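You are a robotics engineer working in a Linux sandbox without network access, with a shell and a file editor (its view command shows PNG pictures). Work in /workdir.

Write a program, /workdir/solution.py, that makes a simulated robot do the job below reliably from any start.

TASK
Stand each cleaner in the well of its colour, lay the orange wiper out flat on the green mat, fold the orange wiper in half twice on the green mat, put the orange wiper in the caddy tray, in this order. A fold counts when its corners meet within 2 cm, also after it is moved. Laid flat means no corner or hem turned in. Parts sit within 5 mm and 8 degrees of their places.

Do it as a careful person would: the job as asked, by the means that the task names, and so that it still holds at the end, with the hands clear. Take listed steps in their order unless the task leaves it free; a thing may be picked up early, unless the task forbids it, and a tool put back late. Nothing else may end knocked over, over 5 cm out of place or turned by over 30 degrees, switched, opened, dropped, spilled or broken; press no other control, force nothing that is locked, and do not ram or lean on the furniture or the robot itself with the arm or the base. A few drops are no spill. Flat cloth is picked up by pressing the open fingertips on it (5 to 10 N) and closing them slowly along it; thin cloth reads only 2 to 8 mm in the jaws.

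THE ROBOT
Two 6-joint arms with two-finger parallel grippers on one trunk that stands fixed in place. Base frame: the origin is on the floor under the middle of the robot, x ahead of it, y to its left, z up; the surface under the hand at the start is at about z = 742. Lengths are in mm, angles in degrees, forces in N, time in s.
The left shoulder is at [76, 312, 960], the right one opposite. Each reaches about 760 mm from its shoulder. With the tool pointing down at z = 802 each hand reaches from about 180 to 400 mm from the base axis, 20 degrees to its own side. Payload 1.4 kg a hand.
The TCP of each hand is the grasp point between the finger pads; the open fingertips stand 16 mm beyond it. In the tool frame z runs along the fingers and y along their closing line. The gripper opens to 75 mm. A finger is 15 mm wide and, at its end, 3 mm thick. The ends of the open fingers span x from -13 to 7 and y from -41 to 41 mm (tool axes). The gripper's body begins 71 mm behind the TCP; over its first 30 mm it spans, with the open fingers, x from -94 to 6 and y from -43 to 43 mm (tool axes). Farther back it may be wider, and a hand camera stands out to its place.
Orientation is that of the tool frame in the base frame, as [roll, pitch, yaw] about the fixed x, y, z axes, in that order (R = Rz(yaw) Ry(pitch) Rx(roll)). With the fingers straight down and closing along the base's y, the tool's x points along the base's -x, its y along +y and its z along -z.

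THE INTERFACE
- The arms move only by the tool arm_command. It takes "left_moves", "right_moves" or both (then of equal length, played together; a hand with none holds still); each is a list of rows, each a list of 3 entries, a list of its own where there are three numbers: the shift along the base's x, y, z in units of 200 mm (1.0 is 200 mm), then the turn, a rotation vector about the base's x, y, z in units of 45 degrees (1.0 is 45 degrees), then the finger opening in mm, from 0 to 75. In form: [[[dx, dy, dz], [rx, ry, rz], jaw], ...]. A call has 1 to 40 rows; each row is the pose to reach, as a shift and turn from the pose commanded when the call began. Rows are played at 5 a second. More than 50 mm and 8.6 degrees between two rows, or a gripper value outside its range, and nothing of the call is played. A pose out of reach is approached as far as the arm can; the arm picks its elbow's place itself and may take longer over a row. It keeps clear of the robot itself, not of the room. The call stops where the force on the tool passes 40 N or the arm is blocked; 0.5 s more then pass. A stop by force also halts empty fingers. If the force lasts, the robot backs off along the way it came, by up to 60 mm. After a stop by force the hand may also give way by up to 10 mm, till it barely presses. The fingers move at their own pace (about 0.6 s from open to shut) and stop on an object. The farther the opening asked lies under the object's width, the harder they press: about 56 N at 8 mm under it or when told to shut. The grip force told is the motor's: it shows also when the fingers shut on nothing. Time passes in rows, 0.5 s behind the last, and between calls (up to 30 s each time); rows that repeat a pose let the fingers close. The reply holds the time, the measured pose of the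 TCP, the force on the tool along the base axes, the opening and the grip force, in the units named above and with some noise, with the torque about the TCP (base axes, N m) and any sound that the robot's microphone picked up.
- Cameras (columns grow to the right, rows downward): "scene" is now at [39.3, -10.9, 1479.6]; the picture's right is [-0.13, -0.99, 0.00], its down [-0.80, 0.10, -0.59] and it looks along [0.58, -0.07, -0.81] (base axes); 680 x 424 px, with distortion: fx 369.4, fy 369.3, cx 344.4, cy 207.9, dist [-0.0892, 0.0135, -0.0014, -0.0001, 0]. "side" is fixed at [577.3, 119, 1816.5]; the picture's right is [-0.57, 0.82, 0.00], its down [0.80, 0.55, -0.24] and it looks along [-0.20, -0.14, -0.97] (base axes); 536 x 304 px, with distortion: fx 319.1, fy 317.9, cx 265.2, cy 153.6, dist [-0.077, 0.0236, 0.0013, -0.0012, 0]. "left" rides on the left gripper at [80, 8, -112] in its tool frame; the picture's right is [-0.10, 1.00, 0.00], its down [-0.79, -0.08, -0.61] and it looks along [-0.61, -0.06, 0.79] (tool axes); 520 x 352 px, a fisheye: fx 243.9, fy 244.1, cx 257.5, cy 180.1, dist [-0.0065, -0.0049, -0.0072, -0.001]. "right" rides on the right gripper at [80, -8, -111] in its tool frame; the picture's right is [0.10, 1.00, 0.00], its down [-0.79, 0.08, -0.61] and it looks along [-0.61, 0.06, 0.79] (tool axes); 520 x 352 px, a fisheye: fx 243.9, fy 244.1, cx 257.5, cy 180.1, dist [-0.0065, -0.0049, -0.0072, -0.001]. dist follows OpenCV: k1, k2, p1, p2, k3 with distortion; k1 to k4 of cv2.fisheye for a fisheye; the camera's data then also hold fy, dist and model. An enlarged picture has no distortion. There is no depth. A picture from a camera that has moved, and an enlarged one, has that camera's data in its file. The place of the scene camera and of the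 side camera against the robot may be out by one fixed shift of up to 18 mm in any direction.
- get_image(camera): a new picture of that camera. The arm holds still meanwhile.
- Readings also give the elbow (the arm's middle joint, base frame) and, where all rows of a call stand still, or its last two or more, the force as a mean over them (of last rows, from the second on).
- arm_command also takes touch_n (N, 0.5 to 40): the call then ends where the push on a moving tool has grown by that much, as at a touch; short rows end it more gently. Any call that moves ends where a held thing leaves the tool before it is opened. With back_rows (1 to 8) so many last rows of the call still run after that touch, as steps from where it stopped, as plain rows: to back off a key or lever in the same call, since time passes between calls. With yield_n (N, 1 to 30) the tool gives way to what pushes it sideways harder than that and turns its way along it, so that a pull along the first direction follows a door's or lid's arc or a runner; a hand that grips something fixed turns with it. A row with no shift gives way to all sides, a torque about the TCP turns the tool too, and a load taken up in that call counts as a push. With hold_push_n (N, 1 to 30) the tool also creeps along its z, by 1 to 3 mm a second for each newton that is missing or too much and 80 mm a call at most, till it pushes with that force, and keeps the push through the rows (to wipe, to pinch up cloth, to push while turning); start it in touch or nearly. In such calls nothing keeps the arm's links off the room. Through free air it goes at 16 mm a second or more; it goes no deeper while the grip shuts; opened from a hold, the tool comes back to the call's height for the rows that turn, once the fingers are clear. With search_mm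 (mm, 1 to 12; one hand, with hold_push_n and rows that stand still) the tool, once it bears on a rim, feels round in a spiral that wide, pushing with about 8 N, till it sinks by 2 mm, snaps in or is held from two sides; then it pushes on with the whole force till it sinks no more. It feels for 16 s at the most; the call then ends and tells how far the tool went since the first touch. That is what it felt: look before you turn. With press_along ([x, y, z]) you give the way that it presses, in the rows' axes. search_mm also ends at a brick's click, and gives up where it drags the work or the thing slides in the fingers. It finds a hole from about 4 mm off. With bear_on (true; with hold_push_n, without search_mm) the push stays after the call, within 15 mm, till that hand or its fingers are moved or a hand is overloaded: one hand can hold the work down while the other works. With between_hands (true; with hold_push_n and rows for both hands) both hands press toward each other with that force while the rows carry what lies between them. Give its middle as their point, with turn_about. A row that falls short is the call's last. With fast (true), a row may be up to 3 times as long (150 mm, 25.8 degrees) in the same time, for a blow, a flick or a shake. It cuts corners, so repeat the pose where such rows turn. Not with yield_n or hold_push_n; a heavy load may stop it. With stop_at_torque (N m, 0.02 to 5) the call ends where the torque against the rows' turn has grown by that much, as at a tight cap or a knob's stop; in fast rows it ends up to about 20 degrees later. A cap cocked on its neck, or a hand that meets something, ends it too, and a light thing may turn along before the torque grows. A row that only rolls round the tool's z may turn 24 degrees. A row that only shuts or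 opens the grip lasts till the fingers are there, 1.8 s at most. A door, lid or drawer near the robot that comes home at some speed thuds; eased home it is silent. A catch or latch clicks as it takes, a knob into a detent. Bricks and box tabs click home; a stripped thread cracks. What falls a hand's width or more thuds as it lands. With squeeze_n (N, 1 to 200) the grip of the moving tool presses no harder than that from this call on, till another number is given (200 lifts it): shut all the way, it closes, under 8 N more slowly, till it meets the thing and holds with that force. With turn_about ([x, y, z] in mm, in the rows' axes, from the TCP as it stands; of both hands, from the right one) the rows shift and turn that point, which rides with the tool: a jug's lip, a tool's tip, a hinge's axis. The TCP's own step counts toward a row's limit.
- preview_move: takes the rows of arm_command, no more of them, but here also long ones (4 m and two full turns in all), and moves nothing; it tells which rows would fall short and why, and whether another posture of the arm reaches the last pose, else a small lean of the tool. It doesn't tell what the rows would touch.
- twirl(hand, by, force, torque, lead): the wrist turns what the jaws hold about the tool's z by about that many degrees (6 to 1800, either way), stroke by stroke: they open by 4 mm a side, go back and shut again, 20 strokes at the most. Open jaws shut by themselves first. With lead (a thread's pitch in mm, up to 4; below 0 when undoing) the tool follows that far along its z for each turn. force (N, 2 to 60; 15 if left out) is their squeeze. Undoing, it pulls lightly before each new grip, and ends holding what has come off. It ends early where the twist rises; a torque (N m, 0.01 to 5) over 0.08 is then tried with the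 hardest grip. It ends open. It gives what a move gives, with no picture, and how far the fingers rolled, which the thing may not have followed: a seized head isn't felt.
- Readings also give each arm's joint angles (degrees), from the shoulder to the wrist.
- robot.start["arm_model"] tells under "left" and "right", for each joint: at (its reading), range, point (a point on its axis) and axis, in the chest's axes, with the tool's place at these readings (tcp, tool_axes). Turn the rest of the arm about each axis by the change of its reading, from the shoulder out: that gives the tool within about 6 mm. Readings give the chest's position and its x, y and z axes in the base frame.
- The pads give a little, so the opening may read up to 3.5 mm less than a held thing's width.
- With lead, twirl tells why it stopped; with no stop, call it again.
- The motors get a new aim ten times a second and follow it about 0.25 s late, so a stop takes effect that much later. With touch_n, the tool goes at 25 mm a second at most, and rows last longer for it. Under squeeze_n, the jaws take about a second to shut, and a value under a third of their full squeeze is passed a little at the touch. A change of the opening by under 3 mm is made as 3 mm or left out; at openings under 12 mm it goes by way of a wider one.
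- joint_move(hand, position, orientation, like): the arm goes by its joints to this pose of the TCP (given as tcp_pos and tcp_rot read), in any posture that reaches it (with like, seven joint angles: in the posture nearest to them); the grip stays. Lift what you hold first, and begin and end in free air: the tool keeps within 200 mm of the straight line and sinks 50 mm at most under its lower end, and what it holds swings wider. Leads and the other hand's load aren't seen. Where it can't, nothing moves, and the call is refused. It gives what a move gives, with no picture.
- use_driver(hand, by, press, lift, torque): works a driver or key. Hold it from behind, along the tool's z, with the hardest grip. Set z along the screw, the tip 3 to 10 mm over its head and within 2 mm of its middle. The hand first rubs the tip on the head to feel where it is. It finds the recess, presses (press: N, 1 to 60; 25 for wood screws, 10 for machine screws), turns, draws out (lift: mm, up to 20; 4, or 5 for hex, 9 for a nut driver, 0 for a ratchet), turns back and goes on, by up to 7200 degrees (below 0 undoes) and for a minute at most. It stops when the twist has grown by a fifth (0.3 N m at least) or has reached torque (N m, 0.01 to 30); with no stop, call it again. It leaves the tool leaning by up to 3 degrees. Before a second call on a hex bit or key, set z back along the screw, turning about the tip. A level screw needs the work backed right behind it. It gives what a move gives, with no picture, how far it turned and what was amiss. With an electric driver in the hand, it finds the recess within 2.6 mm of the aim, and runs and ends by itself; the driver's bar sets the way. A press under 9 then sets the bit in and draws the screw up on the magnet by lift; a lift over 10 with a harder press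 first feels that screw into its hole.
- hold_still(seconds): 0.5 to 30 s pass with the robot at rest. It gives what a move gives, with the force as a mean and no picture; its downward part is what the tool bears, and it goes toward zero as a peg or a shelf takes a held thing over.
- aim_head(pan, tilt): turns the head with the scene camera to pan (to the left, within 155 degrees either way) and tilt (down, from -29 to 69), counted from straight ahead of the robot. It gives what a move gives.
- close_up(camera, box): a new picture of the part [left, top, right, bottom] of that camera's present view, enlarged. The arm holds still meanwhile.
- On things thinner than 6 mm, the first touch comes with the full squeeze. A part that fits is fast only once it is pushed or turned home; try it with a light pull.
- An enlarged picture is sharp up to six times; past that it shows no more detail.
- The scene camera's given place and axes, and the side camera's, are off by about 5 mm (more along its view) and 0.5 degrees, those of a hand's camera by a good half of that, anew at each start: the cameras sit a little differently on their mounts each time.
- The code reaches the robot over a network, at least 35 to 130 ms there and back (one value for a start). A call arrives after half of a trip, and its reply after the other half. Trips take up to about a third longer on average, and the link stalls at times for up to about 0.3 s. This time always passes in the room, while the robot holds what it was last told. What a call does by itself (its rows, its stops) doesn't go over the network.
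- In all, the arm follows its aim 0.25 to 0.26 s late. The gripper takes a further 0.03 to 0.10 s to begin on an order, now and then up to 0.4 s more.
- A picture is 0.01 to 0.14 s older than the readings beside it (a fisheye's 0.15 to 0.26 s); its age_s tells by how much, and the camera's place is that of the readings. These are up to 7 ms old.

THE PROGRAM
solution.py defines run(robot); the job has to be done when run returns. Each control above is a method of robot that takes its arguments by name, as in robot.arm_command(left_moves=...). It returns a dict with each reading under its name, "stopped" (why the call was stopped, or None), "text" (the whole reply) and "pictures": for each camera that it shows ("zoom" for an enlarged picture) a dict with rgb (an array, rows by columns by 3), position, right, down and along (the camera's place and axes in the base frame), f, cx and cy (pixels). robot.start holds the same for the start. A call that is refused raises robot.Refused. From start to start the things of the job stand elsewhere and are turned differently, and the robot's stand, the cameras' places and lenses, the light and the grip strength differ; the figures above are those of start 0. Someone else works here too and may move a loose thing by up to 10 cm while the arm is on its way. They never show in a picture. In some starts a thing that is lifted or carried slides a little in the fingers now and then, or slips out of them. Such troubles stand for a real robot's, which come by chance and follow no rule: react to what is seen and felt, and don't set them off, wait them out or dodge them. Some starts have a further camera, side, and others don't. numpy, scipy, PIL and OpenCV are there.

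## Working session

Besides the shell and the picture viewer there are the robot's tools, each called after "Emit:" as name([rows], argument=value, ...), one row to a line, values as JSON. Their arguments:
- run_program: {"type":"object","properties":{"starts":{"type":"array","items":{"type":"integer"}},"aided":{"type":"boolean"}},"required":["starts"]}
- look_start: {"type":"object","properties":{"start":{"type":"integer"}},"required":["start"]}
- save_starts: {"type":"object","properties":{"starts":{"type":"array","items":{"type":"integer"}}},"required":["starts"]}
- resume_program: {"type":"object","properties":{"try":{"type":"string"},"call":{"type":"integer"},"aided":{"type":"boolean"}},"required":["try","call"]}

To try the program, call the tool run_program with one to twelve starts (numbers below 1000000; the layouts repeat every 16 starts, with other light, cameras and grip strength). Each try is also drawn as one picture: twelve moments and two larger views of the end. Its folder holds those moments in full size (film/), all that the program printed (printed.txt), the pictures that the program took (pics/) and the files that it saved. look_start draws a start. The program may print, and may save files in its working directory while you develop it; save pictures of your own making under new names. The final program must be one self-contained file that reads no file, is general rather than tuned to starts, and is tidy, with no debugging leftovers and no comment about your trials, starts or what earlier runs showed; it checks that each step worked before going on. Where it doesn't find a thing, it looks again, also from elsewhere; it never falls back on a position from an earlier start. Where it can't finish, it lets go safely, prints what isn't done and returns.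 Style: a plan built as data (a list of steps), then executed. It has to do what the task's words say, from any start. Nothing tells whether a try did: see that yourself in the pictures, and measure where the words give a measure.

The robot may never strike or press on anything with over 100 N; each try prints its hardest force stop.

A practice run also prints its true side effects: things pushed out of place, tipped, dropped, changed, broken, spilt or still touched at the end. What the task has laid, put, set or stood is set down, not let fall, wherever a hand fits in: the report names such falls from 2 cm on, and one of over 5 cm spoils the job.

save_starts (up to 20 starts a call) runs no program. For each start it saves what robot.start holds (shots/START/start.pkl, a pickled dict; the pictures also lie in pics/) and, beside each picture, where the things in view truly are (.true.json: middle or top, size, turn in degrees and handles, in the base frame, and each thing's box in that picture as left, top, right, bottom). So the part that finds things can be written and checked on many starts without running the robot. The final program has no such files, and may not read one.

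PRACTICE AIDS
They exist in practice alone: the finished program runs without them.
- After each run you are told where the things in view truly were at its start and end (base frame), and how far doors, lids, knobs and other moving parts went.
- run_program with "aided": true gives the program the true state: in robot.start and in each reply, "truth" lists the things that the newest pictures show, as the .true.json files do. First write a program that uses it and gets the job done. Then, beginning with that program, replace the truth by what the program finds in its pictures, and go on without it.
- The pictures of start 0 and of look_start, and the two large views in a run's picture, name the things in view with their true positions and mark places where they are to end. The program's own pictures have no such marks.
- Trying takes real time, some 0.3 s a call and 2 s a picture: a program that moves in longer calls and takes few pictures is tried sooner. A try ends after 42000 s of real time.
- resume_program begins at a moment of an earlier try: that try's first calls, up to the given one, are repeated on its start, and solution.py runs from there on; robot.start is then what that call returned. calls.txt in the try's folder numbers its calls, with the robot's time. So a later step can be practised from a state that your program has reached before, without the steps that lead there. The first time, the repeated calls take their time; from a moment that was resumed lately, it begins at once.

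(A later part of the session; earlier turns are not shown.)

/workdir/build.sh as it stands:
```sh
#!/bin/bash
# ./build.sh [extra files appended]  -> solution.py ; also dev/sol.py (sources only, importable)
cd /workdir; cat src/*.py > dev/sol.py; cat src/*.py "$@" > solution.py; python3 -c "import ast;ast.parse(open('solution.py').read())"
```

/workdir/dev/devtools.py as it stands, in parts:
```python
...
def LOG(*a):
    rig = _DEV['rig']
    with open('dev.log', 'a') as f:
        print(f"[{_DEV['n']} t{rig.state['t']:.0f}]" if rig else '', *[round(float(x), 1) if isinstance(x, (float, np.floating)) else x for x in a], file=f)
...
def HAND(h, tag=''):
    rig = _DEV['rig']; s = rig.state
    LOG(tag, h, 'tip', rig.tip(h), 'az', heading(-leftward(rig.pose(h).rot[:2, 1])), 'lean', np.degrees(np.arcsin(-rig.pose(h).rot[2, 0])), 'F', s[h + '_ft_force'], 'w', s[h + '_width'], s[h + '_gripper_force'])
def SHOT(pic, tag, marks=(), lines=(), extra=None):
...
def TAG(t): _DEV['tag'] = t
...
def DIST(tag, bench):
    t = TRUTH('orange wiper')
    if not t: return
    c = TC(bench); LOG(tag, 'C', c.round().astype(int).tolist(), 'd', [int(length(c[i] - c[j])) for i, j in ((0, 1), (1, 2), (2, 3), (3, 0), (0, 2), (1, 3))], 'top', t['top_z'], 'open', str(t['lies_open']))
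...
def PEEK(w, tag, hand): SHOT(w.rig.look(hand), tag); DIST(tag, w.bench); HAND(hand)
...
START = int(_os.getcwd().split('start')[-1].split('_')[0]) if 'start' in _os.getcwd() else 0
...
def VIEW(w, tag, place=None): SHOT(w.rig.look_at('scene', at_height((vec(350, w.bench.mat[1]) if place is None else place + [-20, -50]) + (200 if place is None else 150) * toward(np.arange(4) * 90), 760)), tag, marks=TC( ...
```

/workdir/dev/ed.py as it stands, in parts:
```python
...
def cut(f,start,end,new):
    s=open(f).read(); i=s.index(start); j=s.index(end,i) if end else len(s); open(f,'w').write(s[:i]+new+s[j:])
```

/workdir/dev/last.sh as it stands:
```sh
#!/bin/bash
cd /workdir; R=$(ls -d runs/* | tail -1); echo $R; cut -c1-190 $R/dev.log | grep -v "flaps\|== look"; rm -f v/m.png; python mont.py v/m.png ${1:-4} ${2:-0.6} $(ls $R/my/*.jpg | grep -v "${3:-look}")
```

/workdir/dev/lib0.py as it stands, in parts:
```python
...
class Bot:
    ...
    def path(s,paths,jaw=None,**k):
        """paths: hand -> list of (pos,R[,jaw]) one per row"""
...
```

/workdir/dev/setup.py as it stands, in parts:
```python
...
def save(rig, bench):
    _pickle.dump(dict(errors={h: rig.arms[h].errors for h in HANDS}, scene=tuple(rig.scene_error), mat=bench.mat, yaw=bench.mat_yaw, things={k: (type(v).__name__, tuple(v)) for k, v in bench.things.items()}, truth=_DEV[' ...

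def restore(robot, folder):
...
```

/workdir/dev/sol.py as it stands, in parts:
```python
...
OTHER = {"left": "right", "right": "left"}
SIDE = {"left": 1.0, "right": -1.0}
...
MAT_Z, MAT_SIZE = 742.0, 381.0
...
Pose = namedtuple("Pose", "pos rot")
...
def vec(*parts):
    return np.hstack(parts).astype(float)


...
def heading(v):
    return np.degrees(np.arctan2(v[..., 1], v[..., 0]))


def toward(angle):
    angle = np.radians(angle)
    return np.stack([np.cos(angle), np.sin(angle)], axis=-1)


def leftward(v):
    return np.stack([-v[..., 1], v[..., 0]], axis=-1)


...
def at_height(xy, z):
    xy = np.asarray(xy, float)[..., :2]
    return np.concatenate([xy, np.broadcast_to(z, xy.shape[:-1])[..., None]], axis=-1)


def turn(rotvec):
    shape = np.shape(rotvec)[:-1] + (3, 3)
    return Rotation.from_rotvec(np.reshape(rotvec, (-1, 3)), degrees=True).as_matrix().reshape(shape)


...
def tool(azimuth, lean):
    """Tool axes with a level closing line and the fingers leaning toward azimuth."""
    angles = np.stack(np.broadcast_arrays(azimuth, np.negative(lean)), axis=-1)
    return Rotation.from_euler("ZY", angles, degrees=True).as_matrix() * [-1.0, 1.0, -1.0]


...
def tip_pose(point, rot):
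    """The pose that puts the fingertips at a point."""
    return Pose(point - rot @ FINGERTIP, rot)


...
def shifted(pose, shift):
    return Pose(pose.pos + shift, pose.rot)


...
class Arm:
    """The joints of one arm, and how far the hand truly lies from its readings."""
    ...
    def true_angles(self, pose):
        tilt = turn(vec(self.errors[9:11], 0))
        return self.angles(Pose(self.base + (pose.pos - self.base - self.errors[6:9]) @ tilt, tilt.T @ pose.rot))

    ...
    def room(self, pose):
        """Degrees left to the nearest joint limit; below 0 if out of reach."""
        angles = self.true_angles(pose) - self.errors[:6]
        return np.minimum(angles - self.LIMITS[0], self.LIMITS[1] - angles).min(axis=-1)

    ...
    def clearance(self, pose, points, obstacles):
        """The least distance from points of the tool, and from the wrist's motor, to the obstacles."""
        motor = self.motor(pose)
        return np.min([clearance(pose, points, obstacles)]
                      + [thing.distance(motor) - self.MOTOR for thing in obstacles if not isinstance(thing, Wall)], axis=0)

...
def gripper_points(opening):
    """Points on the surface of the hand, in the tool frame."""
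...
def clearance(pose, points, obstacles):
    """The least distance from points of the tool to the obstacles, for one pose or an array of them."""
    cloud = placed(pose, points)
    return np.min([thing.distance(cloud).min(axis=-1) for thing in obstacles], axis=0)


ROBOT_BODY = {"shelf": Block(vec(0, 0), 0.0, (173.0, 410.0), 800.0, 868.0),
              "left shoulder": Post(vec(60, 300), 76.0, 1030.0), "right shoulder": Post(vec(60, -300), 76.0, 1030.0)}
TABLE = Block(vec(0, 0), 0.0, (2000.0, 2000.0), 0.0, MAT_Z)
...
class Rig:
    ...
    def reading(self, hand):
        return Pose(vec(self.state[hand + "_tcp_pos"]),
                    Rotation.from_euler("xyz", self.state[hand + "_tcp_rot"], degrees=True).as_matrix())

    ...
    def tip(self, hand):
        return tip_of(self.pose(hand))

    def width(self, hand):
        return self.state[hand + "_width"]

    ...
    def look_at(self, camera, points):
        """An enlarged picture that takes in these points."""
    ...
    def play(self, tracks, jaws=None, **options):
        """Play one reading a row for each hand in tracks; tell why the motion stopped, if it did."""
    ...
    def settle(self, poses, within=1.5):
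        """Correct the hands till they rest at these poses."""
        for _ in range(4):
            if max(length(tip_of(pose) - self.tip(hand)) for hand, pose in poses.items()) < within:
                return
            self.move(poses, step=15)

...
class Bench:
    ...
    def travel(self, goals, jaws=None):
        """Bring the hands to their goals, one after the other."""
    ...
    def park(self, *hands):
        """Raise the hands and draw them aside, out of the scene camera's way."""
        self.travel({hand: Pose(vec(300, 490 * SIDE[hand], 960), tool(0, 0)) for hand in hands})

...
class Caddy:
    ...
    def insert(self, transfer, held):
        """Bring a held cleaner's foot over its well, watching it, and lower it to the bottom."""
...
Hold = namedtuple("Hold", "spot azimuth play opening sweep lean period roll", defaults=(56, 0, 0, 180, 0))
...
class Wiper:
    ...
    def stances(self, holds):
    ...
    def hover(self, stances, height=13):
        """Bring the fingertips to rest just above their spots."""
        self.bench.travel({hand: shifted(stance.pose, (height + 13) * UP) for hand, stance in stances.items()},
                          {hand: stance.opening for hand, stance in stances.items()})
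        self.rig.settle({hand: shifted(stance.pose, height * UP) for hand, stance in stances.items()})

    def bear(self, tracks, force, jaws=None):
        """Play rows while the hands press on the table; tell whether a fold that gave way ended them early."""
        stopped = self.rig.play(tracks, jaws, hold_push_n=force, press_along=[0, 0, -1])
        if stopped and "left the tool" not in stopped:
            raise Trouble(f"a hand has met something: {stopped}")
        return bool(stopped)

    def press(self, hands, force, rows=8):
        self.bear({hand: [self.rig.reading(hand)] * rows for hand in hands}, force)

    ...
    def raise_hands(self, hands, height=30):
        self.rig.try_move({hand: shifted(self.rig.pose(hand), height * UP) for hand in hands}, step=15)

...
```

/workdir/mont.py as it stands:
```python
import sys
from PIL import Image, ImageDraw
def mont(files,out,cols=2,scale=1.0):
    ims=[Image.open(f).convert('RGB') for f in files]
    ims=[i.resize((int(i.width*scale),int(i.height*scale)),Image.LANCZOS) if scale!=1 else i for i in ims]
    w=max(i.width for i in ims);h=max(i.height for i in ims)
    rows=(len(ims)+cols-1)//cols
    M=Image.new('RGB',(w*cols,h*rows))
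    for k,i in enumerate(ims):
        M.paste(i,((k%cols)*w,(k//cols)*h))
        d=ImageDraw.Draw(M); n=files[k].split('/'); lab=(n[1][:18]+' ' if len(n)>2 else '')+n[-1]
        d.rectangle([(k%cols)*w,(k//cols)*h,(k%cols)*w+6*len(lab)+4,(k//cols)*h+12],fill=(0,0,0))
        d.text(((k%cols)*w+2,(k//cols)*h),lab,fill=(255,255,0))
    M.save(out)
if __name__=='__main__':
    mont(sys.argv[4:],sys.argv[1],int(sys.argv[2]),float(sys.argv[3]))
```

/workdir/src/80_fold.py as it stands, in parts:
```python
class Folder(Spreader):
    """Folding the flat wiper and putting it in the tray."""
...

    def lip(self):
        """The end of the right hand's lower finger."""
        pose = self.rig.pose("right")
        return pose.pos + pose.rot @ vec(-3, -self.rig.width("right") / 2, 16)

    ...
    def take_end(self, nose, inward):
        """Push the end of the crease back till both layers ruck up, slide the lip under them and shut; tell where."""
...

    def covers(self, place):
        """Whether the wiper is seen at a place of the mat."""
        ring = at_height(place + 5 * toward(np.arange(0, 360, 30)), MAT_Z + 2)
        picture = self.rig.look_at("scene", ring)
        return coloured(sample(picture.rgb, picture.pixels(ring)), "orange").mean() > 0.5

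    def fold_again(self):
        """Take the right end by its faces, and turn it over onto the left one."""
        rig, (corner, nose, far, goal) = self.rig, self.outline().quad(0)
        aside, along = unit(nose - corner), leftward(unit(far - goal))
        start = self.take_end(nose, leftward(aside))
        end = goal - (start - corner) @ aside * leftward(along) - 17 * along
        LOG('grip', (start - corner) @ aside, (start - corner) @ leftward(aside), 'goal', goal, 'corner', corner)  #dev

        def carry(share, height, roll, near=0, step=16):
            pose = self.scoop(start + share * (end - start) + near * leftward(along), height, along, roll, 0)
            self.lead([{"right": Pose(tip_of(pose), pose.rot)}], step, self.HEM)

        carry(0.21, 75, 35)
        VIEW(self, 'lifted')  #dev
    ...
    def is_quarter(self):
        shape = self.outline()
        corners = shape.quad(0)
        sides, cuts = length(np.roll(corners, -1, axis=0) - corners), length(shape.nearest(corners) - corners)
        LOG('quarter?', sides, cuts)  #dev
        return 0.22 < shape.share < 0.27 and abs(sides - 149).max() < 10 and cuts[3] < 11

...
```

```bash
cd /workdir && cat src/40_bench.py; cat /tmp/dry/k.py dev/fake.py
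```

```text
# ---------------------------------------------------------------- the bench

class Bench:
    """What is known about the things on the table, and safe ways among them."""

    TILTS = [at_height(tilt * toward(way), 0) for tilt in (0, 5, 10, 15, 21, 28, 35, 42, 50, 58, 66, 75, 85)
             for way in np.arange(0, 360, 20 if tilt else 360)]
    SWIVELS = np.outer((-70, -50, -35, -20, -10, 0, 10, 20, 35, 50, 70), UP)
    BENDS = (turn(TILTS)[:, None] @ turn(SWIVELS)).reshape(-1, 3, 3)
    BEND_TURNS = turn_between(np.eye(3), BENDS)
    BEND_COST = np.hypot(length(TILTS)[:, None], 1.3 * length(SWIVELS)).ravel()

    # Other people's things, from the middle of the mat: how far ahead and to the left, half the size, and the top.
    NEIGHBOURS = {"test box": (315, 890, (150, 400), 850), "contactor": (315, 960, (170, 400), 925),
                  "test chart": (350, 890, (110, 400), 1400), "shirts": (14, -800, (135, 405), 825)}

    def __init__(self, rig):
        self.rig = rig
        self.mat, self.mat_yaw, self.tray = None, 0.0, None
        self.things, self.untrue = dict(ROBOT_BODY), list(HANDS)

    def on_mat(self, ahead, left):
        axis = toward(self.mat_yaw)
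        return self.mat + np.multiply.outer(ahead, axis) + np.multiply.outer(left, leftward(axis))

    def obstacles(self, but=()):
        return [thing for name, thing in self.things.items() if name not in but]

    def cheapest(self, hand, poses, cost, body, walls=(), gap=12.0, after=None):
        """Of an array of poses, the one of least cost and risk that leaves a gap from body to everything, or None.

        The gap has to be there also on the way from the pose before."""
        order, best = np.argsort(cost)[:np.isfinite(cost).sum()], (np.inf, None)
        for part in np.split(order, np.arange(8, len(order), 48)):
            if not len(part) or cost[part[0]] >= best[0]:
                break
            some = Pose(poses.pos[part], poses.rot[part])
            way = [some] if after is None else [between(after, some, share) for share in (0.3, 0.55, 0.8, 1)]
            arm = self.rig.arms[hand]
            clear = np.min([arm.clearance(pose, body, self.obstacles()) for pose in way], axis=0)
            least = np.min([clear, clearance(some, body[body[:, 2] < -35], [TABLE])]
                           + [arm.clearance(some, body, [wall]) for wall in walls], axis=0)
            total = np.where(least > gap, cost[part] + 1.5 * np.maximum(26 - clear, 0), np.inf)
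            if total.min() < best[0]:
                best = total.min(), Pose(*(field[np.argmin(total)] for field in some))
        return best[1]

    def aloft(self, hand, tip, rot, room=9.0, walls=(), opening=20, after=None, stiffness=(0, 0, 0)):
        """A pose with the fingertips at a point, turned from rot, and from the pose before, as little as can be.

        stiffness adds to the cost of turning about each of the tool's axes."""
        poses = tip_pose(tip, self.BENDS @ rot)
        cost = (self.BEND_COST + 15 * np.maximum(room - self.rig.arms[hand].room(poses), 0)
                + abs(self.BEND_TURNS @ rot) @ stiffness)
        if after is not None:
            cost = cost + 0.7 * length(turn_between(after.rot, poses.rot))
        cost[cost > cost.min() + 120] = np.inf
        choice = functools.partial(self.cheapest, hand, poses, cost, gripper_points(opening))
        pose = choice(walls, 12, after) or choice(walls, 4, after) or choice((), 4, after) or choice((), 8)
        if pose is None:
            raise Trouble(f"the {hand} hand has no room at {np.round(tip)}")
        return pose

    def risk(self, arm, poses, body, but):
        """How little room each of an array of poses leaves to the things on the table."""
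        return np.maximum(28 - arm.clearance(poses, body, self.obstacles(but)), 0) ** 2

    def way_up(self, hand, pose, height, body, but):
        """The pose at a height to which a straight way from this pose is the safest, and its risk."""
        arm, rise = self.rig.arms[hand], height - tip_of(pose)[2]
        if rise <= 0:
            return pose, 0.0
        shifts = at_height([back * toward(arm.bearing(pose.pos) + 180 + swerve) for swerve in (0, -45, 45)
                            for back in (0, 30, 60, 100, 140, 190, 240, -40, -80)], rise)
        ways = Pose(pose.pos + shifts[:, None] * np.linspace(0.125, 1, 8)[:, None], pose.rot)
        reached = arm.room(ways).min(axis=1) > min(arm.room(pose), 5) - 1
        if not reached.any():
            return self.aloft(hand, at_height(tip_of(pose), height), pose.rot, 4), 300.0
        risk = (self.risk(arm, Pose(ways.pos[reached], pose.rot), body, but).sum(axis=1)
                + 0.3 * length(shifts[reached, :2]))
        return shifted(pose, shifts[reached][np.argmin(risk)]), risk.min()

    def route(self, hand, goal, load=(), but=()):
        """Waypoints that lead up, across and down to the goal, clear of everything."""
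        arm, now = self.rig.arms[hand], self.rig.pose(hand)
        body = np.vstack([gripper_points(60), *load])
        best = np.inf, None
        for height in range(820, 1011, 20):
            (first, up), (last, down) = (self.way_up(hand, pose, height, body, but) for pose in (now, goal))
            for draw in (0, 35, 70, 115, 170):
                across = arm.swing_to(first, last, draw)
                way = stacked(across[:-1])
                lacks = np.maximum([30 - clearance(way, body, [TABLE]), 5 * (3 - arm.room(way))], 0) ** 2
                risk = 2 * (self.risk(arm, way, body, but).sum() + lacks.sum()) + up + down + height - 820 + draw / 2
                if risk < best[0]:
                    best = risk, [first] + across + [goal]
                if best[0] <= height - 800 + draw / 2:
                    break
            if best[0] <= height - 800:
                break
        return best[1]

    def travel(self, goals, jaws=None):
        """Bring the hands to their goals, one after the other."""
        rig = self.rig
        for hand, goal in goals.items():
            other, things = rig.pose(OTHER[hand]), self.things
            self.things = {**things, **dict(enumerate(rig.arms[OTHER[hand]].limbs(other))),
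                           "other hand": Cloud(placed(other, gripper_points(rig.jaw[OTHER[hand]])))}
            route, self.things = self.route(hand, goal), things
            rig.move({hand: route}, jaws=jaws)

    def park(self, *hands):
        """Raise the hands and draw them aside, out of the scene camera's way."""
        self.travel({hand: Pose(vec(300, 490 * SIDE[hand], 960), tool(0, 0)) for hand in hands})

    def stand_back(self):
        self.park(*HANDS)

    def find_mat(self):
        """Turn the head to the mat, find its place and level the scene camera on it."""
        rig = self.rig
        self.stand_back()
        picture = Picture(rig.lenses["scene"])
        for pan in (None, 0, -35, 35):
            if pan is not None:
                rig.call("aim_head", pan=pan, tilt=58)
                picture = rig.look("scene")
            border = mat_border(picture)
            if len(border) > 100:
                break
        else:
            raise Trouble("the green mat is not to be seen")
        rough = np.median(picture.places(border, MAT_Z), axis=0)
        rig.call("aim_head", pan=float(heading(rough + [100, 100])), tilt=58)
        picture = rig.look("scene")
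        rays = picture.rays(mat_border(picture))
        centre, _, yaw = cv2.minAreaRect(np.float32(strike(picture.pos, rays, MAT_Z)))

        def misses(x):
            return mat_misfit(picture.pos + UP * x[3], rays @ turn(vec(x[4:], 0)).T, x[:2], x[2])

        x = robust_fit(misses, vec(centre, wrap(yaw, 90), 0, 0, 0), (20, 1.5), lambda x: vec(x[3] / 30, x[4:] * 3))
        if np.median(abs(misses(x))) > 1.5:
            raise Trouble("the green mat does not have the outline it should")
        self.mat, self.mat_yaw = x[:2], x[2]
        rig.scene_error = Pose(UP * x[3], turn(vec(x[4:], 0)))
        for name, (ahead, left, half, top) in self.NEIGHBOURS.items():
            self.things[name] = Block(self.on_mat(ahead, left), self.mat_yaw, half, TABLE_Z, top)

    def true_arm(self, hand):
        """Find how far a hand lies from its readings, by its camera's views of the mat and of its own fingers."""
        rig, arm, views, brightness = self.rig, self.rig.arms[hand], [], 0
        for swerve, lean, height in ((55, 25, 930), (35, -5, 990), (5, 32, 935), (-10, 0, 930),
                                     (-35, 25, 990), (-60, 0, 950)):
            azimuth = arm.bearing(self.mat) + swerve * SIDE[hand]
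            back = min((height - 640) * np.tan(np.radians(lean + 24)) - 90, 160)
            spot = self.mat - back * toward(azimuth)
            spot[0] = np.clip(spot[0], 270 + lean, 450)
            self.travel({hand: self.aloft(hand, at_height(spot, height), tool(azimuth, lean))}, {hand: 75})
            picture = Picture(rig.call("get_image", camera=hand)["pictures"][hand])
            brightness = np.maximum(brightness, picture.rgb.max(axis=-1))
            border = mat_border(picture)[::3]
            if len(border) > 40:
                views.append((rig.reading(hand), rig.mount(hand, picture), picture.rays(border) @ picture.rot))
        if len(views) < 3:
            raise Trouble(f"the {hand} hand's camera does not show the mat")
        picture.pos, picture.rot = mount = rig.mount(hand, picture)
        ends = np.array([vec(5, side * (rig.width(hand) / 2 + 2.5), 16) for side in (-1, 1)])
        seen = np.array([finger_end(brightness, near) for near in picture.pixels(ends)])
        KEEP('calib_' + hand, dict(views=views, brightness=brightness, picture=picture.__dict__, ends=ends, seen=seen, mat=self.mat, yaw=self.mat_yaw))

        def misses(x):
            arm.errors = Arm.USUAL_ERRORS + x * Arm.ERROR_SPREAD
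            cameras = [(arm.camera(read, mount), rays) for read, mount, rays in views]
            return vec(*[mat_misfit(eye.pos, rays @ eye.rot.T, self.mat, self.mat_yaw) for eye, rays in cameras])

        def prior(x):
            errors = x * Arm.ERROR_SPREAD
            picture.pos, picture.rot = mount.pos + errors[14:], turn(errors[11:14]) @ mount.rot
            return vec(x, (picture.pixels(ends) - seen).ravel() / 0.7)

        x = robust_fit(misses, np.zeros(len(Arm.ERROR_SPREAD)), (60, 15, 4), prior, weight=1 / 12)
        LOG(hand, len(views), 'errors', x, np.median(abs(misses(x))))
        if np.median(abs(misses(x))) > 4:
            raise Trouble(f"the {hand} hand's pictures do not agree with its readings")
        self.park(hand)

    def true_arms(self):
        for hand in list(self.untrue):
            self.true_arm(hand)
            self.untrue.remove(hand)
import sys,time; sys.path[:0]=['/workdir','/workdir/dev']
import solution as S, numpy as np, os
from fake import Fake
from solution import *
if os.path.exists('dev.log'): os.remove('dev.log')
for n in 'MARK SHOT DIST HAND PEEK ARCH FLAPS JAWS CURTAIN VIEW'.split(): setattr(S,n,lambda *a,**k:0)
if os.environ.get('V'): S.JAWS=lambda w,tag:print('      ',tag,*[f"{h[0]} {w.rig.tip(h).round()} az {azimuth_of(w.rig.pose(h)):.0f} dir {np.degrees(np.arcsin(w.rig.pose(h).rot[:2,2])).round()}" for h in HANDS]); S.PEEK=lambda w,tag,h:S.JAWS(w,tag); S.CURTAIN=S.JAWS
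S.Arm.lower=lambda *a:0; S.Folder.covers=lambda *a:False; S.Folder.tunnel=lambda w,i,f:w.lip()[:2]+14*i+[15,0]; S.Folder.overhang=lambda *a:0
_st=S.Wiper.stances
def st2(self,h):
    r=_st(self,h)
    if os.environ.get("V"): print("       stance",*[f"{k[0]} az {azimuth_of(s.pose)-h[k].azimuth:.0f} lean {np.degrees(np.arcsin(-s.pose.rot[2,0])):.0f}" for k,s in r.items()])
    return r
S.Wiper.stances=st2
S.REGRIP=22; S.stagger=lambda *a:20; S._DEV['top']=0; S._DEV['truth']={'green mat':{'top':[0,0,0]}}
for st,mat in ((8,(360,-95)),(2,(410,-245)),(1,(360,-245)),(11,(360,-45)),(3,(360,-195)),(5,(410,-145))):
    r=Fake(st); rig=Rig(r); bench=Bench(rig); bench.mat=vec(mat); S._DEV['rig']=rig; furnish(bench)
    P={h:rig.pose(h) for h in HANDS}; J={h:75 for h in HANDS}; worst=[99,99,99,99,0]; where=['']*5
    def check(h,p,R,j):
        P[h]=rig.arms[h].true(Pose(p,R)); J[h]=j; room=rig.arms[h].room(P[h]); c=rig.arms[h].clearance(P[h],gripper_points(j),bench.obstacles())
        g=KDTree(placed(P[OTHER[h]],gripper_points(J[OTHER[h]]))).query(placed(P[h],gripper_points(j)))[0].min()
        l=rig.arms[h].clearance(P[h],gripper_points(j),rig.arms[OTHER[h]].limbs(P[OTHER[h]]))
        for k,v in enumerate([room,c,g,l,-np.degrees(np.arccos(-P[h].rot[2,2]))]):
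            if v<worst[k]: worst[k]=v; where[k]=f'{h[0]}{tip_of(P[h]).astype(int)}' if v<(3,12,3,3,-50)[k] else ''
    r.check=check
    def arm_command(_f=r.arm_command,**k):
        if 'left_moves' in k and 'right_moves' in k:
            r.check=None; p0={h:rig.reading(h) for h in HANDS}; out=_f(**k); r.check=check
            for rows in zip(k['left_moves'],k['right_moves']):
                for h,(d,t,j) in zip(HANDS,rows): P[h]=rig.arms[h].true(Pose(p0[h].pos+200*vec(d),turn(45*vec(t))@p0[h].rot)); J[h]=j
                for h,(d,t,j) in zip(HANDS,rows): check(h,p0[h].pos+200*vec(d),turn(45*vec(t))@p0[h].rot,j)
            return out
        return _f(**k)
    r.arm_command=arm_command
    def poly(pts):
        pts=np.array(pts,float); return Outline(np.vstack([np.linspace(a,b,int(length(b-a)/2),endpoint=False) for a,b in zip(pts,np.roll(pts,-1,0))]))
    def rect(c,yaw,a,b): return poly([c+i*a*toward(yaw)+j*b*toward(yaw+90) for i,j in ((-1,-1),(1,-1),(1,1),(-1,1))])
    sp=Spreader(bench); w=Folder(bench); y=mat[1]
    blunt=poly(sp.target()+np.array([(-146,-120),(-120,-146),(120,-146),(146,-120),(146,120),(120,146),(-120,146),(-146,120)])); slim=rect(sp.target(),0,146,110); flat=rect(sp.target(),0,146,146); half=rect(vec(351,np.clip(-190,y-15,y+12)),0,73,146); quarter=rect(half.middle+[0,73],0,73,73)
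    bench.park(*HANDS); print(mat)
    for name,shape,f in (('drag',quarter,lambda:sp.drag(quarter)),('lay',flat,lambda:(setattr(sp,'last_held',[flat.middle+[-140,140],flat.middle+[-140,-140]]),sp.lay(sp.pair(flat)))),('lay2',flat,lambda:(setattr(sp,'last_held',[flat.middle+[140,140],flat.middle+[140,-140]]),sp.lay(sp.pair(flat)))),('lay3',slim,lambda:sp.lay(sp.pair(slim))),('fold1',flat,w.fold_once),('fold2',half,w.fold_again),('stroke',blunt,lambda:[(print('    ',h,tip_of(s.pose).round(),round(azimuth_of(s.pose)),round(lean_of(s.pose))),sp.stroke(h,s)) for h,s in sp.strokes(blunt)]),('stow',quarter,w.stow)):
        if len(sys.argv)>1 and name not in sys.argv: continue
        S.Wiper.outline=lambda self:shape; worst[:]=[99,99,99,99,0]; t=time.time(); t0=r.s['t']
        try: f()
        except Trouble as e: print(e); bench.park(*HANDS)
        print('  ',name,round(r.s['t']-t0),f's cpu {time.time()-t:.0f} room/clear/gap/limb/tilt',np.round(worst).astype(int),*where)
"""kinematic dry run of solution.py with a fake robot (no vision)"""
import sys,pickle,numpy as np,os
from scipy.spatial.transform import Rotation as Rt
class Fake:
    class Refused(Exception): pass
    def __init__(s,start): 
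        s.start=pickle.load(open(f'/workdir/shots/{start}/start.pkl','rb')); s.s={k:v for k,v in s.start.items() if k!='pictures'}; s.check=None
    def arm_command(s,**k):
        for h in ('left','right'):
            rows=k.get(h+'_moves')
            if not rows: continue
            p0=np.array(s.s[h+'_tcp_pos']); R0=Rt.from_euler('xyz',s.s[h+'_tcp_rot'],degrees=True); p,R=p0,R0
            for d,r,j in rows:
                pn=p0+200*np.array(d); Rn=Rt.from_rotvec(45*np.array(r),degrees=True)*R0
                if np.linalg.norm(pn-p)>50 or np.degrees((Rn*R.inv()).magnitude())>8.6: raise s.Refused('step')
                p,R=pn,Rn
                if s.check: s.check(h,p,R.as_matrix(),j)
            s.s[h+'_tcp_pos']=list(p); s.s[h+'_tcp_rot']=list(R.as_euler('xyz',degrees=True)); s.s[h+'_width']=max(j,3)
        s.s['t']+=.5+len(rows or k.get('left_moves'))/5
        return dict(s.s,stopped=None,text='')
    def __getattr__(s,n): return lambda **k: dict(s.s,stopped=None,text='',pictures=dict(s.start['pictures'],zoom=s.start['pictures']['scene']))
```

```bash
cd /workdir && cp -r src old/src_071 && cat dev/ed.py && cat > /tmp/e.py <<'EOF'
import sys; sys.path.insert(0,'/workdir/dev')
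from ed import *
f='/workdir/src/80_fold.py'
cut(f,'    def lip(self):','    def covers(self',
'''    def lip(self, hand):
        """The end of the hand's lower finger."""
        pose = self.rig.pose(hand)
        return pose.pos + pose.rot @ vec(-3, SIDE[hand] * self.rig.width(hand) / 2, 16)

    @staticmethod
    def scoop(hand, place, height, way, roll=50, opening=36):
        """The pose that puts the lip over a place, with the hand rolled so that its fingers point one way."""
        rot = turn(vec(-roll * leftward(way), 0)) @ tool(heading(way) + 90 * SIDE[hand], 0)
        return Pose(at_height(place, MAT_Z + height) - rot @ vec(-3, SIDE[hand] * opening / 2, 16), rot)

    def ruck(self, hand, edge, inward):
        """Pin the wiper with one finger, and push its hems toward it with the other, so that all layers arch up."""
        rig, depth, opening = self.rig, CFG['depth'], 75
        hold = Hold(edge + (depth - opening / 2) * inward, heading(inward) - 90 * SIDE[hand], 8, opening, SIDE[hand], 36, 360, CFG['roll'])
        self.hover(self.stances({hand: hold}), 18)
        self.press([hand], 4, 10)
        PEEK(self, 'down', OTHER[hand]); HAND(hand)  #dev
        for jaw in np.linspace(opening, CFG['last'], 5)[1:]:
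            lag = depth - (rig.tip(hand)[:2] - edge) @ inward - rig.width(hand) / 2
            shift = (rig.width(hand) - jaw) / 2 + np.clip(lag, -5, 5) + 5 * (jaw > opening - 10)
            LOG('lag', lag)  #dev
            self.bear({hand: [shifted(rig.reading(hand), vec(share * shift * inward, 0)) for share in (0.7, 1, 1)]},
                      4, {hand: [jaw + 3.1, jaw, jaw]})
        PEEK(self, 'swept', OTHER[hand]); HAND(hand)  #dev

    def take_corner(self, hand, corner, inward):
        """Grip all layers by their faces, next to the open corner at one end; tell where the lip went in."""
        rig, aside = self.rig, SIDE[hand] * leftward(inward)
        mouth = corner + CFG['mouth'] * aside
        self.bench.travel({hand: self.scoop(hand, mouth - 25 * inward, 28, inward)}, {hand: 36})
        rig.settle({hand: self.scoop(hand, mouth - 16 * inward, 12, inward)})
        self.ruck(OTHER[hand], corner + CFG['off'] * inward, aside)
        ZOOM(self, 'tunnel', hand, mouth); VIEW(self, 'ruck', mouth + [20, 50])  #dev
        self.press([hand], 3)
        floor = self.lip(hand)[2] - 2.4
        rows = [(-10, 6, 36), (-2, 6, 36), (6, 6, 36), (13, 6, 36), (18, 5, 36), (18, 5, 36)]
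        track = [self.scoop(hand, mouth + depth * inward, floor - MAT_Z + height, inward, opening=jaw) for depth, height, jaw in rows]
        rig.play({hand: list(map(rig.arms[hand].told, track))}, {hand: [jaw for _, _, jaw in rows]})
        ZOOM(self, 'in', hand, mouth); LOG('lip', self.lip(hand) - at_height(mouth, floor))  #dev
        rows = [(18, 7, 28), (18, 8, 21), (18, 10, 14), (18, 10, 7), (18, 10, 0), (18, 10, 0)]
        track = [self.scoop(hand, mouth + depth * inward, floor - MAT_Z + height, inward, opening=jaw) for depth, height, jaw in rows]
        rig.play({hand: list(map(rig.arms[hand].told, track))}, {hand: [jaw for _, _, jaw in rows]})
        self.raise_hands([OTHER[hand]], 45)
        self.bench.park(OTHER[hand])
        ZOOM(self, 'shut', hand, mouth); LOG('lip', self.lip(hand) - at_height(mouth, floor)); HAND(hand)  #dev
        return mouth

''')
s=open(f).read()
s=s.replace('self.take_end(nose, leftward(aside))','self.take_corner("right", corner, leftward(aside))').replace('self.scoop(start + share','self.scoop("right", start + share')
s=s.replace("end = goal - (start - corner) @ aside * leftward(along) - 17 * along","end = goal - 33 * leftward(along) - 22 * along")
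open(f,'w').write(s)
EOF
python /tmp/e.py; cat >> dev/devtools.py <<'EOF'
CFG = dict(depth=68, roll=5, last=46, mouth=45, off=62, opening=36)
def ZOOM(w, tag, hand, place): SHOT(w.rig.look_at(hand, [at_height(place + 55 * toward(a), z) for a in range(0, 360, 90) for z in (742, 765)]), tag, extra=dict(place=place, mat=w.bench.mat)); DIST(tag, w.bench)
EOF
cat > dev/expX.py <<'EOF'

def run2(robot):
    rig, bench, _ = restore(robot, f'/workdir/runs/071_start{START}'); w = Folder(bench)
    w.fold_again(); TAG('quarter'); w.is_quarter()
EOF
./build.sh dev/devtools.py dev/setup.py dev/expX.py; cd /tmp/dry; sed -i 's/JAWS CURTAIN VIEW/JAWS CURTAIN VIEW ZOOM/' k.py; V=1 python k.py fold2 | grep -v swept
```

```text
def sub(f,a,b):
    s=open(f).read(); assert s.count(a)==1,(f,a,s.count(a)); open(f,'w').write(s.replace(a,b))
def cut(f,start,end,new):
    s=open(f).read(); i=s.index(start); j=s.index(end,i) if end else len(s); open(f,'w').write(s[:i]+new+s[j:])
(360, -95)
       stance l az 0 lean 36
       down l [ 308. -194.  762.] az -90 dir [  4. -36.] r [ 320. -262.  769.] az -0 dir [-0. 50.]
   fold2 43 s cpu 2 room/clear/gap/limb/tilt [  5  21  21  95 -50]     r[ 319 -270  806]
(410, -245)
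the wiper lies where the hands have no room
   fold2 6 s cpu 0 room/clear/gap/limb/tilt [ 10  39  99  99 -50]     r[ 319 -384  788]
(360, -245)
the wiper lies where the hands have no room
   fold2 6 s cpu 0 room/clear/gap/limb/tilt [ 10  39  99  99 -50]     r[ 319 -384  788]
(360, -45)
       stance l az 0 lean 36
       down l [ 308. -144.  762.] az -90 dir [  4. -36.] r [ 320. -212.  769.] az -0 dir [-0. 50.]
   fold2 43 s cpu 2 room/clear/gap/limb/tilt [  1  21  21  93 -50] r[306  91 810]    
(360, -195)
       stance l az 5 lean 36
       down l [ 308. -274.  762.] az -85 dir [  7. -35.] r [ 320. -342.  769.] az -0 dir [-0. 50.]
   fold2 43 s cpu 2 room/clear/gap/limb/tilt [ 12  21  19  80 -50]     r[ 319 -350  785]
(410, -145)
       stance l az 0 lean 36
       down l [ 308. -244.  762.] az -90 dir [  4. -36.] r [ 320. -312.  769.] az -0 dir [-0. 50.]
   fold2 43 s cpu 2 room/clear/gap/limb/tilt [ 15  21  21  71 -50]     r[ 319 -320  806]
```

```bash
cd /workdir/dev && cat > /tmp/r.py <<'EOF'
import sys; sys.path.insert(0,'/workdir/dev')
from sol import *
np.set_printoptions(precision=0,suppress=True,linewidth=200)
a=Arm('left'); body=gripper_points(75)
for x,y in ((305,-319),(290,-300),(280,-280),(290,-260)):
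  for az in (-90,-80):
    out=[]
    for lean in (25,30,36,41,44,48):
        rot=turn(vec(-5*leftward(toward(az+90)),0))@tool(az,lean); p=tip_pose(vec(x,y,744),rot)
        out.append(f"{lean}: r{a.room(p):.0f} t{clearance(p,body[body[:,2]<-35],[TABLE]):.0f} s{a.clearance(p,body,list(ROBOT_BODY.values())):.0f}")
    print(x,y,az,*out,a.true_angles(p),sep=' | ')
EOF
python /tmp/r.py
```

```text
305 | -319 | -90 | 25: r-13 t42 s54 | 30: r-13 t39 s53 | 36: r-13 t35 s53 | 41: r-2 t23 s53 | 44: r13 t14 s53 | 48: r24 t3 s53 | [-66.  74.  50.  10. -15. -20.]
305 | -319 | -80 | 25: r-13 t42 s51 | 30: r-13 t39 s51 | 36: r-13 t35 s50 | 41: r4 t23 s49 | 44: r16 t14 s49 | 48: r27 t3 s50 | [-68.  73.  53.   6.  -6. -11.]
290 | -300 | -90 | 25: r-13 t42 s39 | 30: r-13 t39 s38 | 36: r7 t35 s38 | 41: r24 t23 s38 | 44: r31 t14 s38 | 48: r38 t3 s38 | [-66.  67.  64.   2. -15. -19.]
290 | -300 | -80 | 25: r-13 t42 s36 | 30: r-13 t39 s36 | 36: r9 t35 s35 | 41: r26 t23 s34 | 44: r33 t14 s35 | 48: r40 t3 s35 | [-68.  66.  66.  -0.  -6. -11.]
280 | -280 | -90 | 25: r-13 t42 s29 | 30: r5 t39 s28 | 36: r26 t35 s28 | 41: r37 t23 s28 | 44: r43 t14 s28 | 48: r43 t3 s28 | [-67.  62.  75.  -3. -14. -19.]
280 | -280 | -80 | 25: r-13 t42 s26 | 30: r6 t39 s26 | 36: r28 t35 s25 | 41: r39 t23 s24 | 44: r41 t14 s25 | 48: r41 t3 s25 | [-69.  61.  77.  -6.  -6. -11.]
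290 | -260 | -90 | 25: r-6 t42 s39 | 30: r20 t39 s38 | 36: r35 t35 s38 | 41: r44 t23 s38 | 44: r45 t14 s38 | 48: r45 t3 s38 | [-65.  59.  81.  -6. -16. -20.]
290 | -260 | -80 | 25: r-8 t42 s36 | 30: r21 t39 s36 | 36: r36 t35 s35 | 41: r43 t23 s34 | 44: r43 t14 s35 | 48: r43 t3 s35 | [-67.  58.  83.  -9.  -7. -12.]
```

Emit:
resume_program(try="071_start89", call=163, aided=true)

```text
start 89: the program ran to its end; ended at 385 s after 39 calls; force stops 0; side effects: none; picture: runs/072_start89/film.png
truly, at the start (base frame, mm): contact cleaner can middle [624.0, 85.0, 802.0], turned 12.0 degrees; alcohol bottle middle [555.0, 56.0, 790.0], turned 8.0 degrees; swab tube middle [574.0, 169.0, 785.0], turned -34.0 degrees; grease pen middle [667.0, 160.0, 795.0], turned -120.0 degrees; orange wiper middle [423.0, -177.0, 762.0], its own corners [[484.0, -103.0, 751.0], [480.0, -197.0, 743.0], [365.0, -209.0, 743.0], [421.0, -99.0, 752.0]], 22% lying open; green mat top [410.0, -195.0, 742.0], turned 90.0 degrees; caddy tray top [344.0, 130.0, 744.0], turned 90.0 degrees; blue lead middle [344.0, 433.0, 743.0]; brown lead middle [344.0, 535.0, 743.0]; black lead middle [344.0, 331.0, 743.0]; blue plug middle [472.0, 457.0, 746.0], turned -90.0 degrees; blue plug middle [472.0, 409.0, 746.0], turned -90.0 degrees; brown plug middle [472.0, 511.0, 746.0], turned -90.0 degrees; black plug middle [472.0, 355.0, 746.0], turned -90.0 degrees; brown plug middle [472.0, 559.0, 746.0], turned -90.0 degrees; black plug middle [472.0, 307.0, 746.0], turned -90.0 degrees
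truly, at the end (base frame, mm): contact cleaner can middle [624.0, 85.0, 802.0], turned 12.0 degrees; alcohol bottle middle [555.0, 56.0, 790.0], turned 8.0 degrees; swab tube middle [574.0, 169.0, 785.0], turned -34.0 degrees; grease pen middle [667.0, 160.0, 795.0], turned -120.0 degrees; orange wiper middle [322.0, -135.0, 749.0], its own corners [[263.0, -41.0, 745.0], [273.0, -36.0, 764.0], [238.0, -276.0, 743.0], [263.0, -42.0, 743.0]], 36% lying open; green mat top [410.0, -195.0, 742.0], turned 90.0 degrees; caddy tray top [344.0, 130.0, 744.0], turned 90.0 degrees; brown lead middle [344.0, 535.0, 743.0]; blue lead middle [344.0, 433.0, 743.0]; black lead middle [344.0, 331.0, 743.0]; brown plug middle [472.0, 511.0, 746.0], turned -90.0 degrees; blue plug middle [472.0, 457.0, 746.0], turned -90.0 degrees; brown plug middle [472.0, 559.0, 746.0], turned -90.0 degrees; blue plug middle [472.0, 409.0, 746.0], turned -90.0 degrees; black plug middle [472.0, 355.0, 746.0], turned -90.0 degrees; blue work t-shirt middle [424.0, -716.0, 786.0], its own corners (two of the hem, then the upper outer ends) [[522.0, -759.0, 742.0], [490.0, -740.0, 741.0], [520.0, -676.0, 770.0], [520.0, -691.0, 744.0]], the middle of its top edge [365.0, -695.0, 819.0], 12% lying open
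```

```bash
cd /workdir && dev/last.sh 4 0.6 "look"
```

```text
runs/072_start89
[7 t348] down C [[265, -46, 745], [277, -340, 749], [277, -344, 743], [265, -47, 743]] d [294, 7, 297, 2, 298, 293] top 755.0 open 0.51
[7 t348]  right tip [ 316.2 -348.2  768.1] az 3.7 lean 0.7 F [-0.4, 0.0, 2.0] w 36.4 0.1
[7 t348]  left tip [ 300.7 -279.6  751.4] az -87.3 lean 35.6 F [-0.8, 6.5, 6.5] w 74.9 0.1
[7 t348] lag 0.7
[8 t350] lag 1.2
[9 t351] lag 3.7
[10 t352] lag 2.9
[12 t353] swept C [[263, -51, 745], [284, -337, 756], [280, -336, 755], [264, -50, 743]] d [286, 4, 286, 2, 285, 287] top 761.0 open 0.48
[12 t353]  right tip [ 316.2 -348.2  768.1] az 3.7 lean 0.7 F [-0.1, 0.4, 1.2] w 36.4 0.0
[12 t353]  left tip [ 317.  -282.7  749.1] az -88.0 lean 36.5 F [-5.7, 5.9, 2.5] w 45.0 0.9
[13 t353] tunnel C [[263, -51, 745], [284, -337, 756], [280, -336, 755], [264, -50, 743]] d [286, 4, 286, 2, 285, 287] top 761.0 open 0.48
[14 t353] ruck C [[263, -51, 745], [284, -337, 756], [280, -336, 755], [264, -50, 743]] d [286, 4, 286, 2, 285, 287] top 761.0 open 0.48
[17 t358] in C [[263, -51, 745], [292, -338, 754], [293, -340, 749], [264, -50, 743]] d [288, 5, 291, 2, 290, 289] top 766.0 open 0.48
[17 t358] lip [-0.4 14.2  2.7]
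[21 t367] shut C [[262, -55, 744], [304, -339, 769], [304, -340, 753], [264, -52, 743]] d [288, 16, 290, 3, 288, 290] top 769.0 open 0.47
[21 t367] lip [ 0.6 22.3 10.8]
[21 t367]  right tip [ 316.4 -320.2  756. ] az 2.4 lean -0.0 F [-1.3, 0.8, 1.5] w 2.2 20.6
[21 t367] grip 45.0 0.0 goal [259.9 -47.3] corner [ 273.8 -343.6]
[23 t369] lifted C [[263, -55, 744], [298, -301, 834], [301, -342, 747], [264, -52, 743]] d [264, 96, 292, 3, 289, 267] top 834.0 open 0.47
[28 t375] held C [[264, -51, 745], [261, -76, 792], [254, -307, 744], [264, -52, 743]] d [53, 236, 255, 2, 256, 54] top 792.0 open 0.37
[28 t375]  right tip [275.5 -80.8 772.3] az 1.6 lean 0.3 F [-1.8, -3.1, 0.8] w 2.2 19.9
[30 t377] held C [[264, -51, 745], [276, -60, 787], [238, -283, 743], [264, -52, 743]] d [44, 230, 232, 2, 233, 46] top 787.0 open 0.35
[30 t377]  right tip [291.1 -65.8 767.4] az 1.3 lean 0.7 F [-2.9, -1.8, 0.3] w 2.2 20.3
[35 t384] == quarter 0.350 C [[264, -51, 745], [274, -46, 764], [239, -286, 743], [264, -52, 743]] d [22, 243, 235, 2, 236, 24] top 773.0 open 0.36
[36 t384] quarter? [134.  245.1 153.1 217. ] [ 4.4 52.6 18.8  0.7]
```

View /workdir/v/m.png

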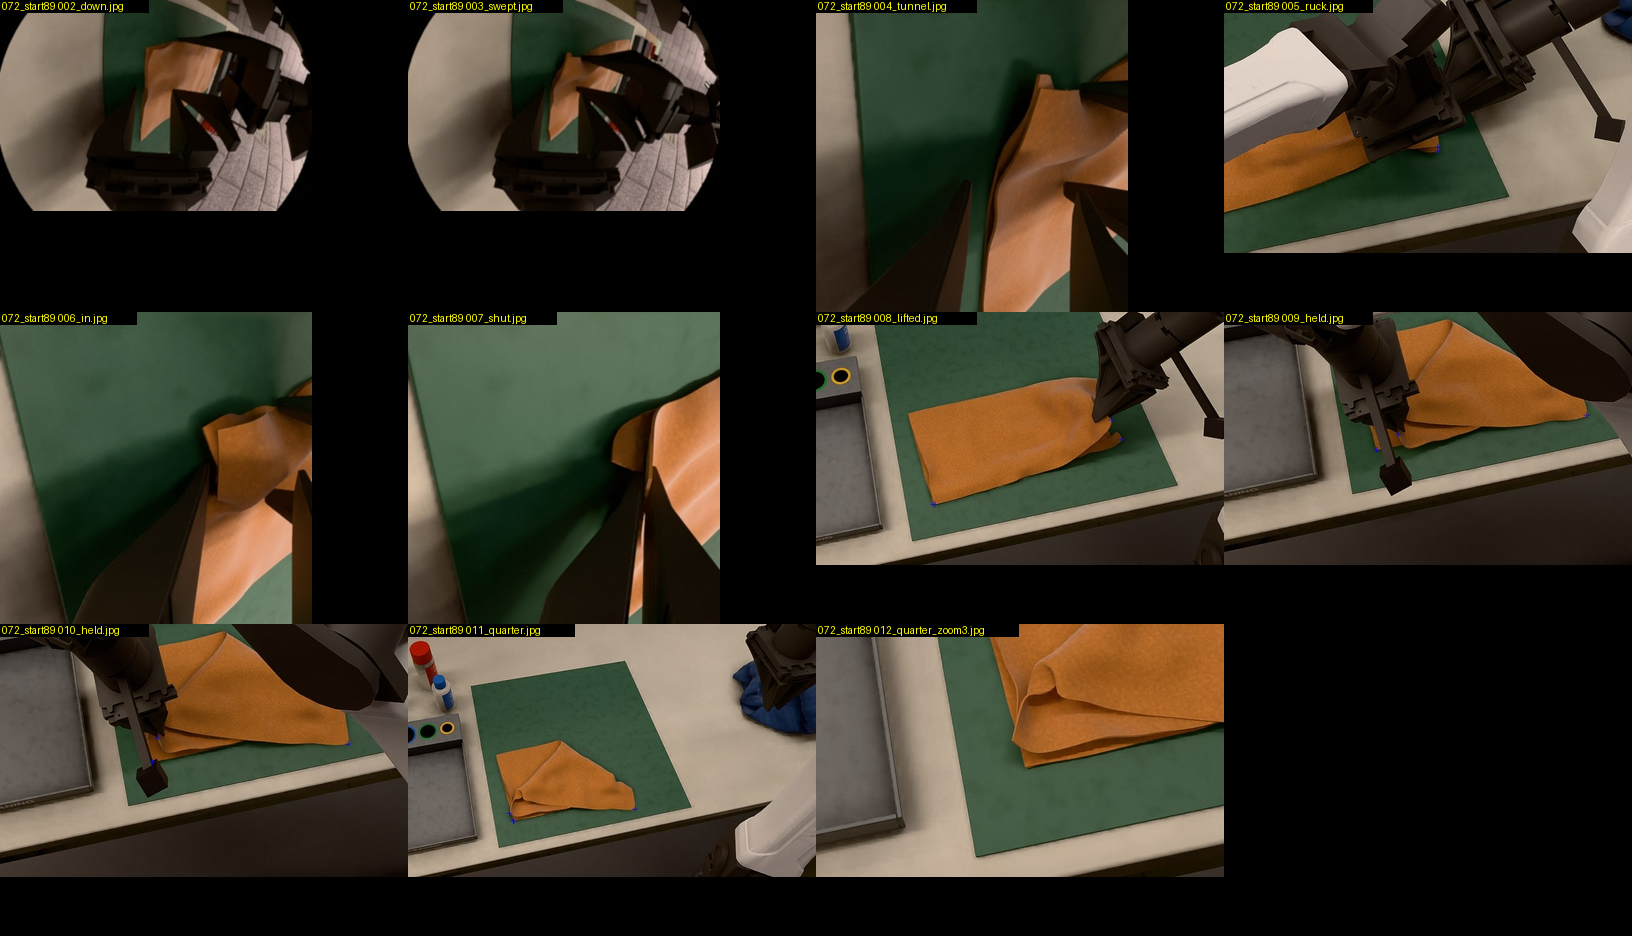

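```bash
cd /workdir && python - <<'EOF'
from PIL import Image
import numpy as np
R='runs/072_start89/my/'
a=[Image.open(R+n).crop((180,20,430,250)).resize((625,575),Image.LANCZOS) for n in ('002_down.jpg','003_swept.jpg')]+[Image.open(R+'004_tunnel.jpg').crop((200,60,520,380)).resize((575,575),Image.LANCZOS)]
m=np.hstack([np.array(x) for x in a]).astype(float); Image.fromarray(np.uint8(255*(m/255)**.6)).save('v/m.png')
EOF
```

```text
(no output)
```

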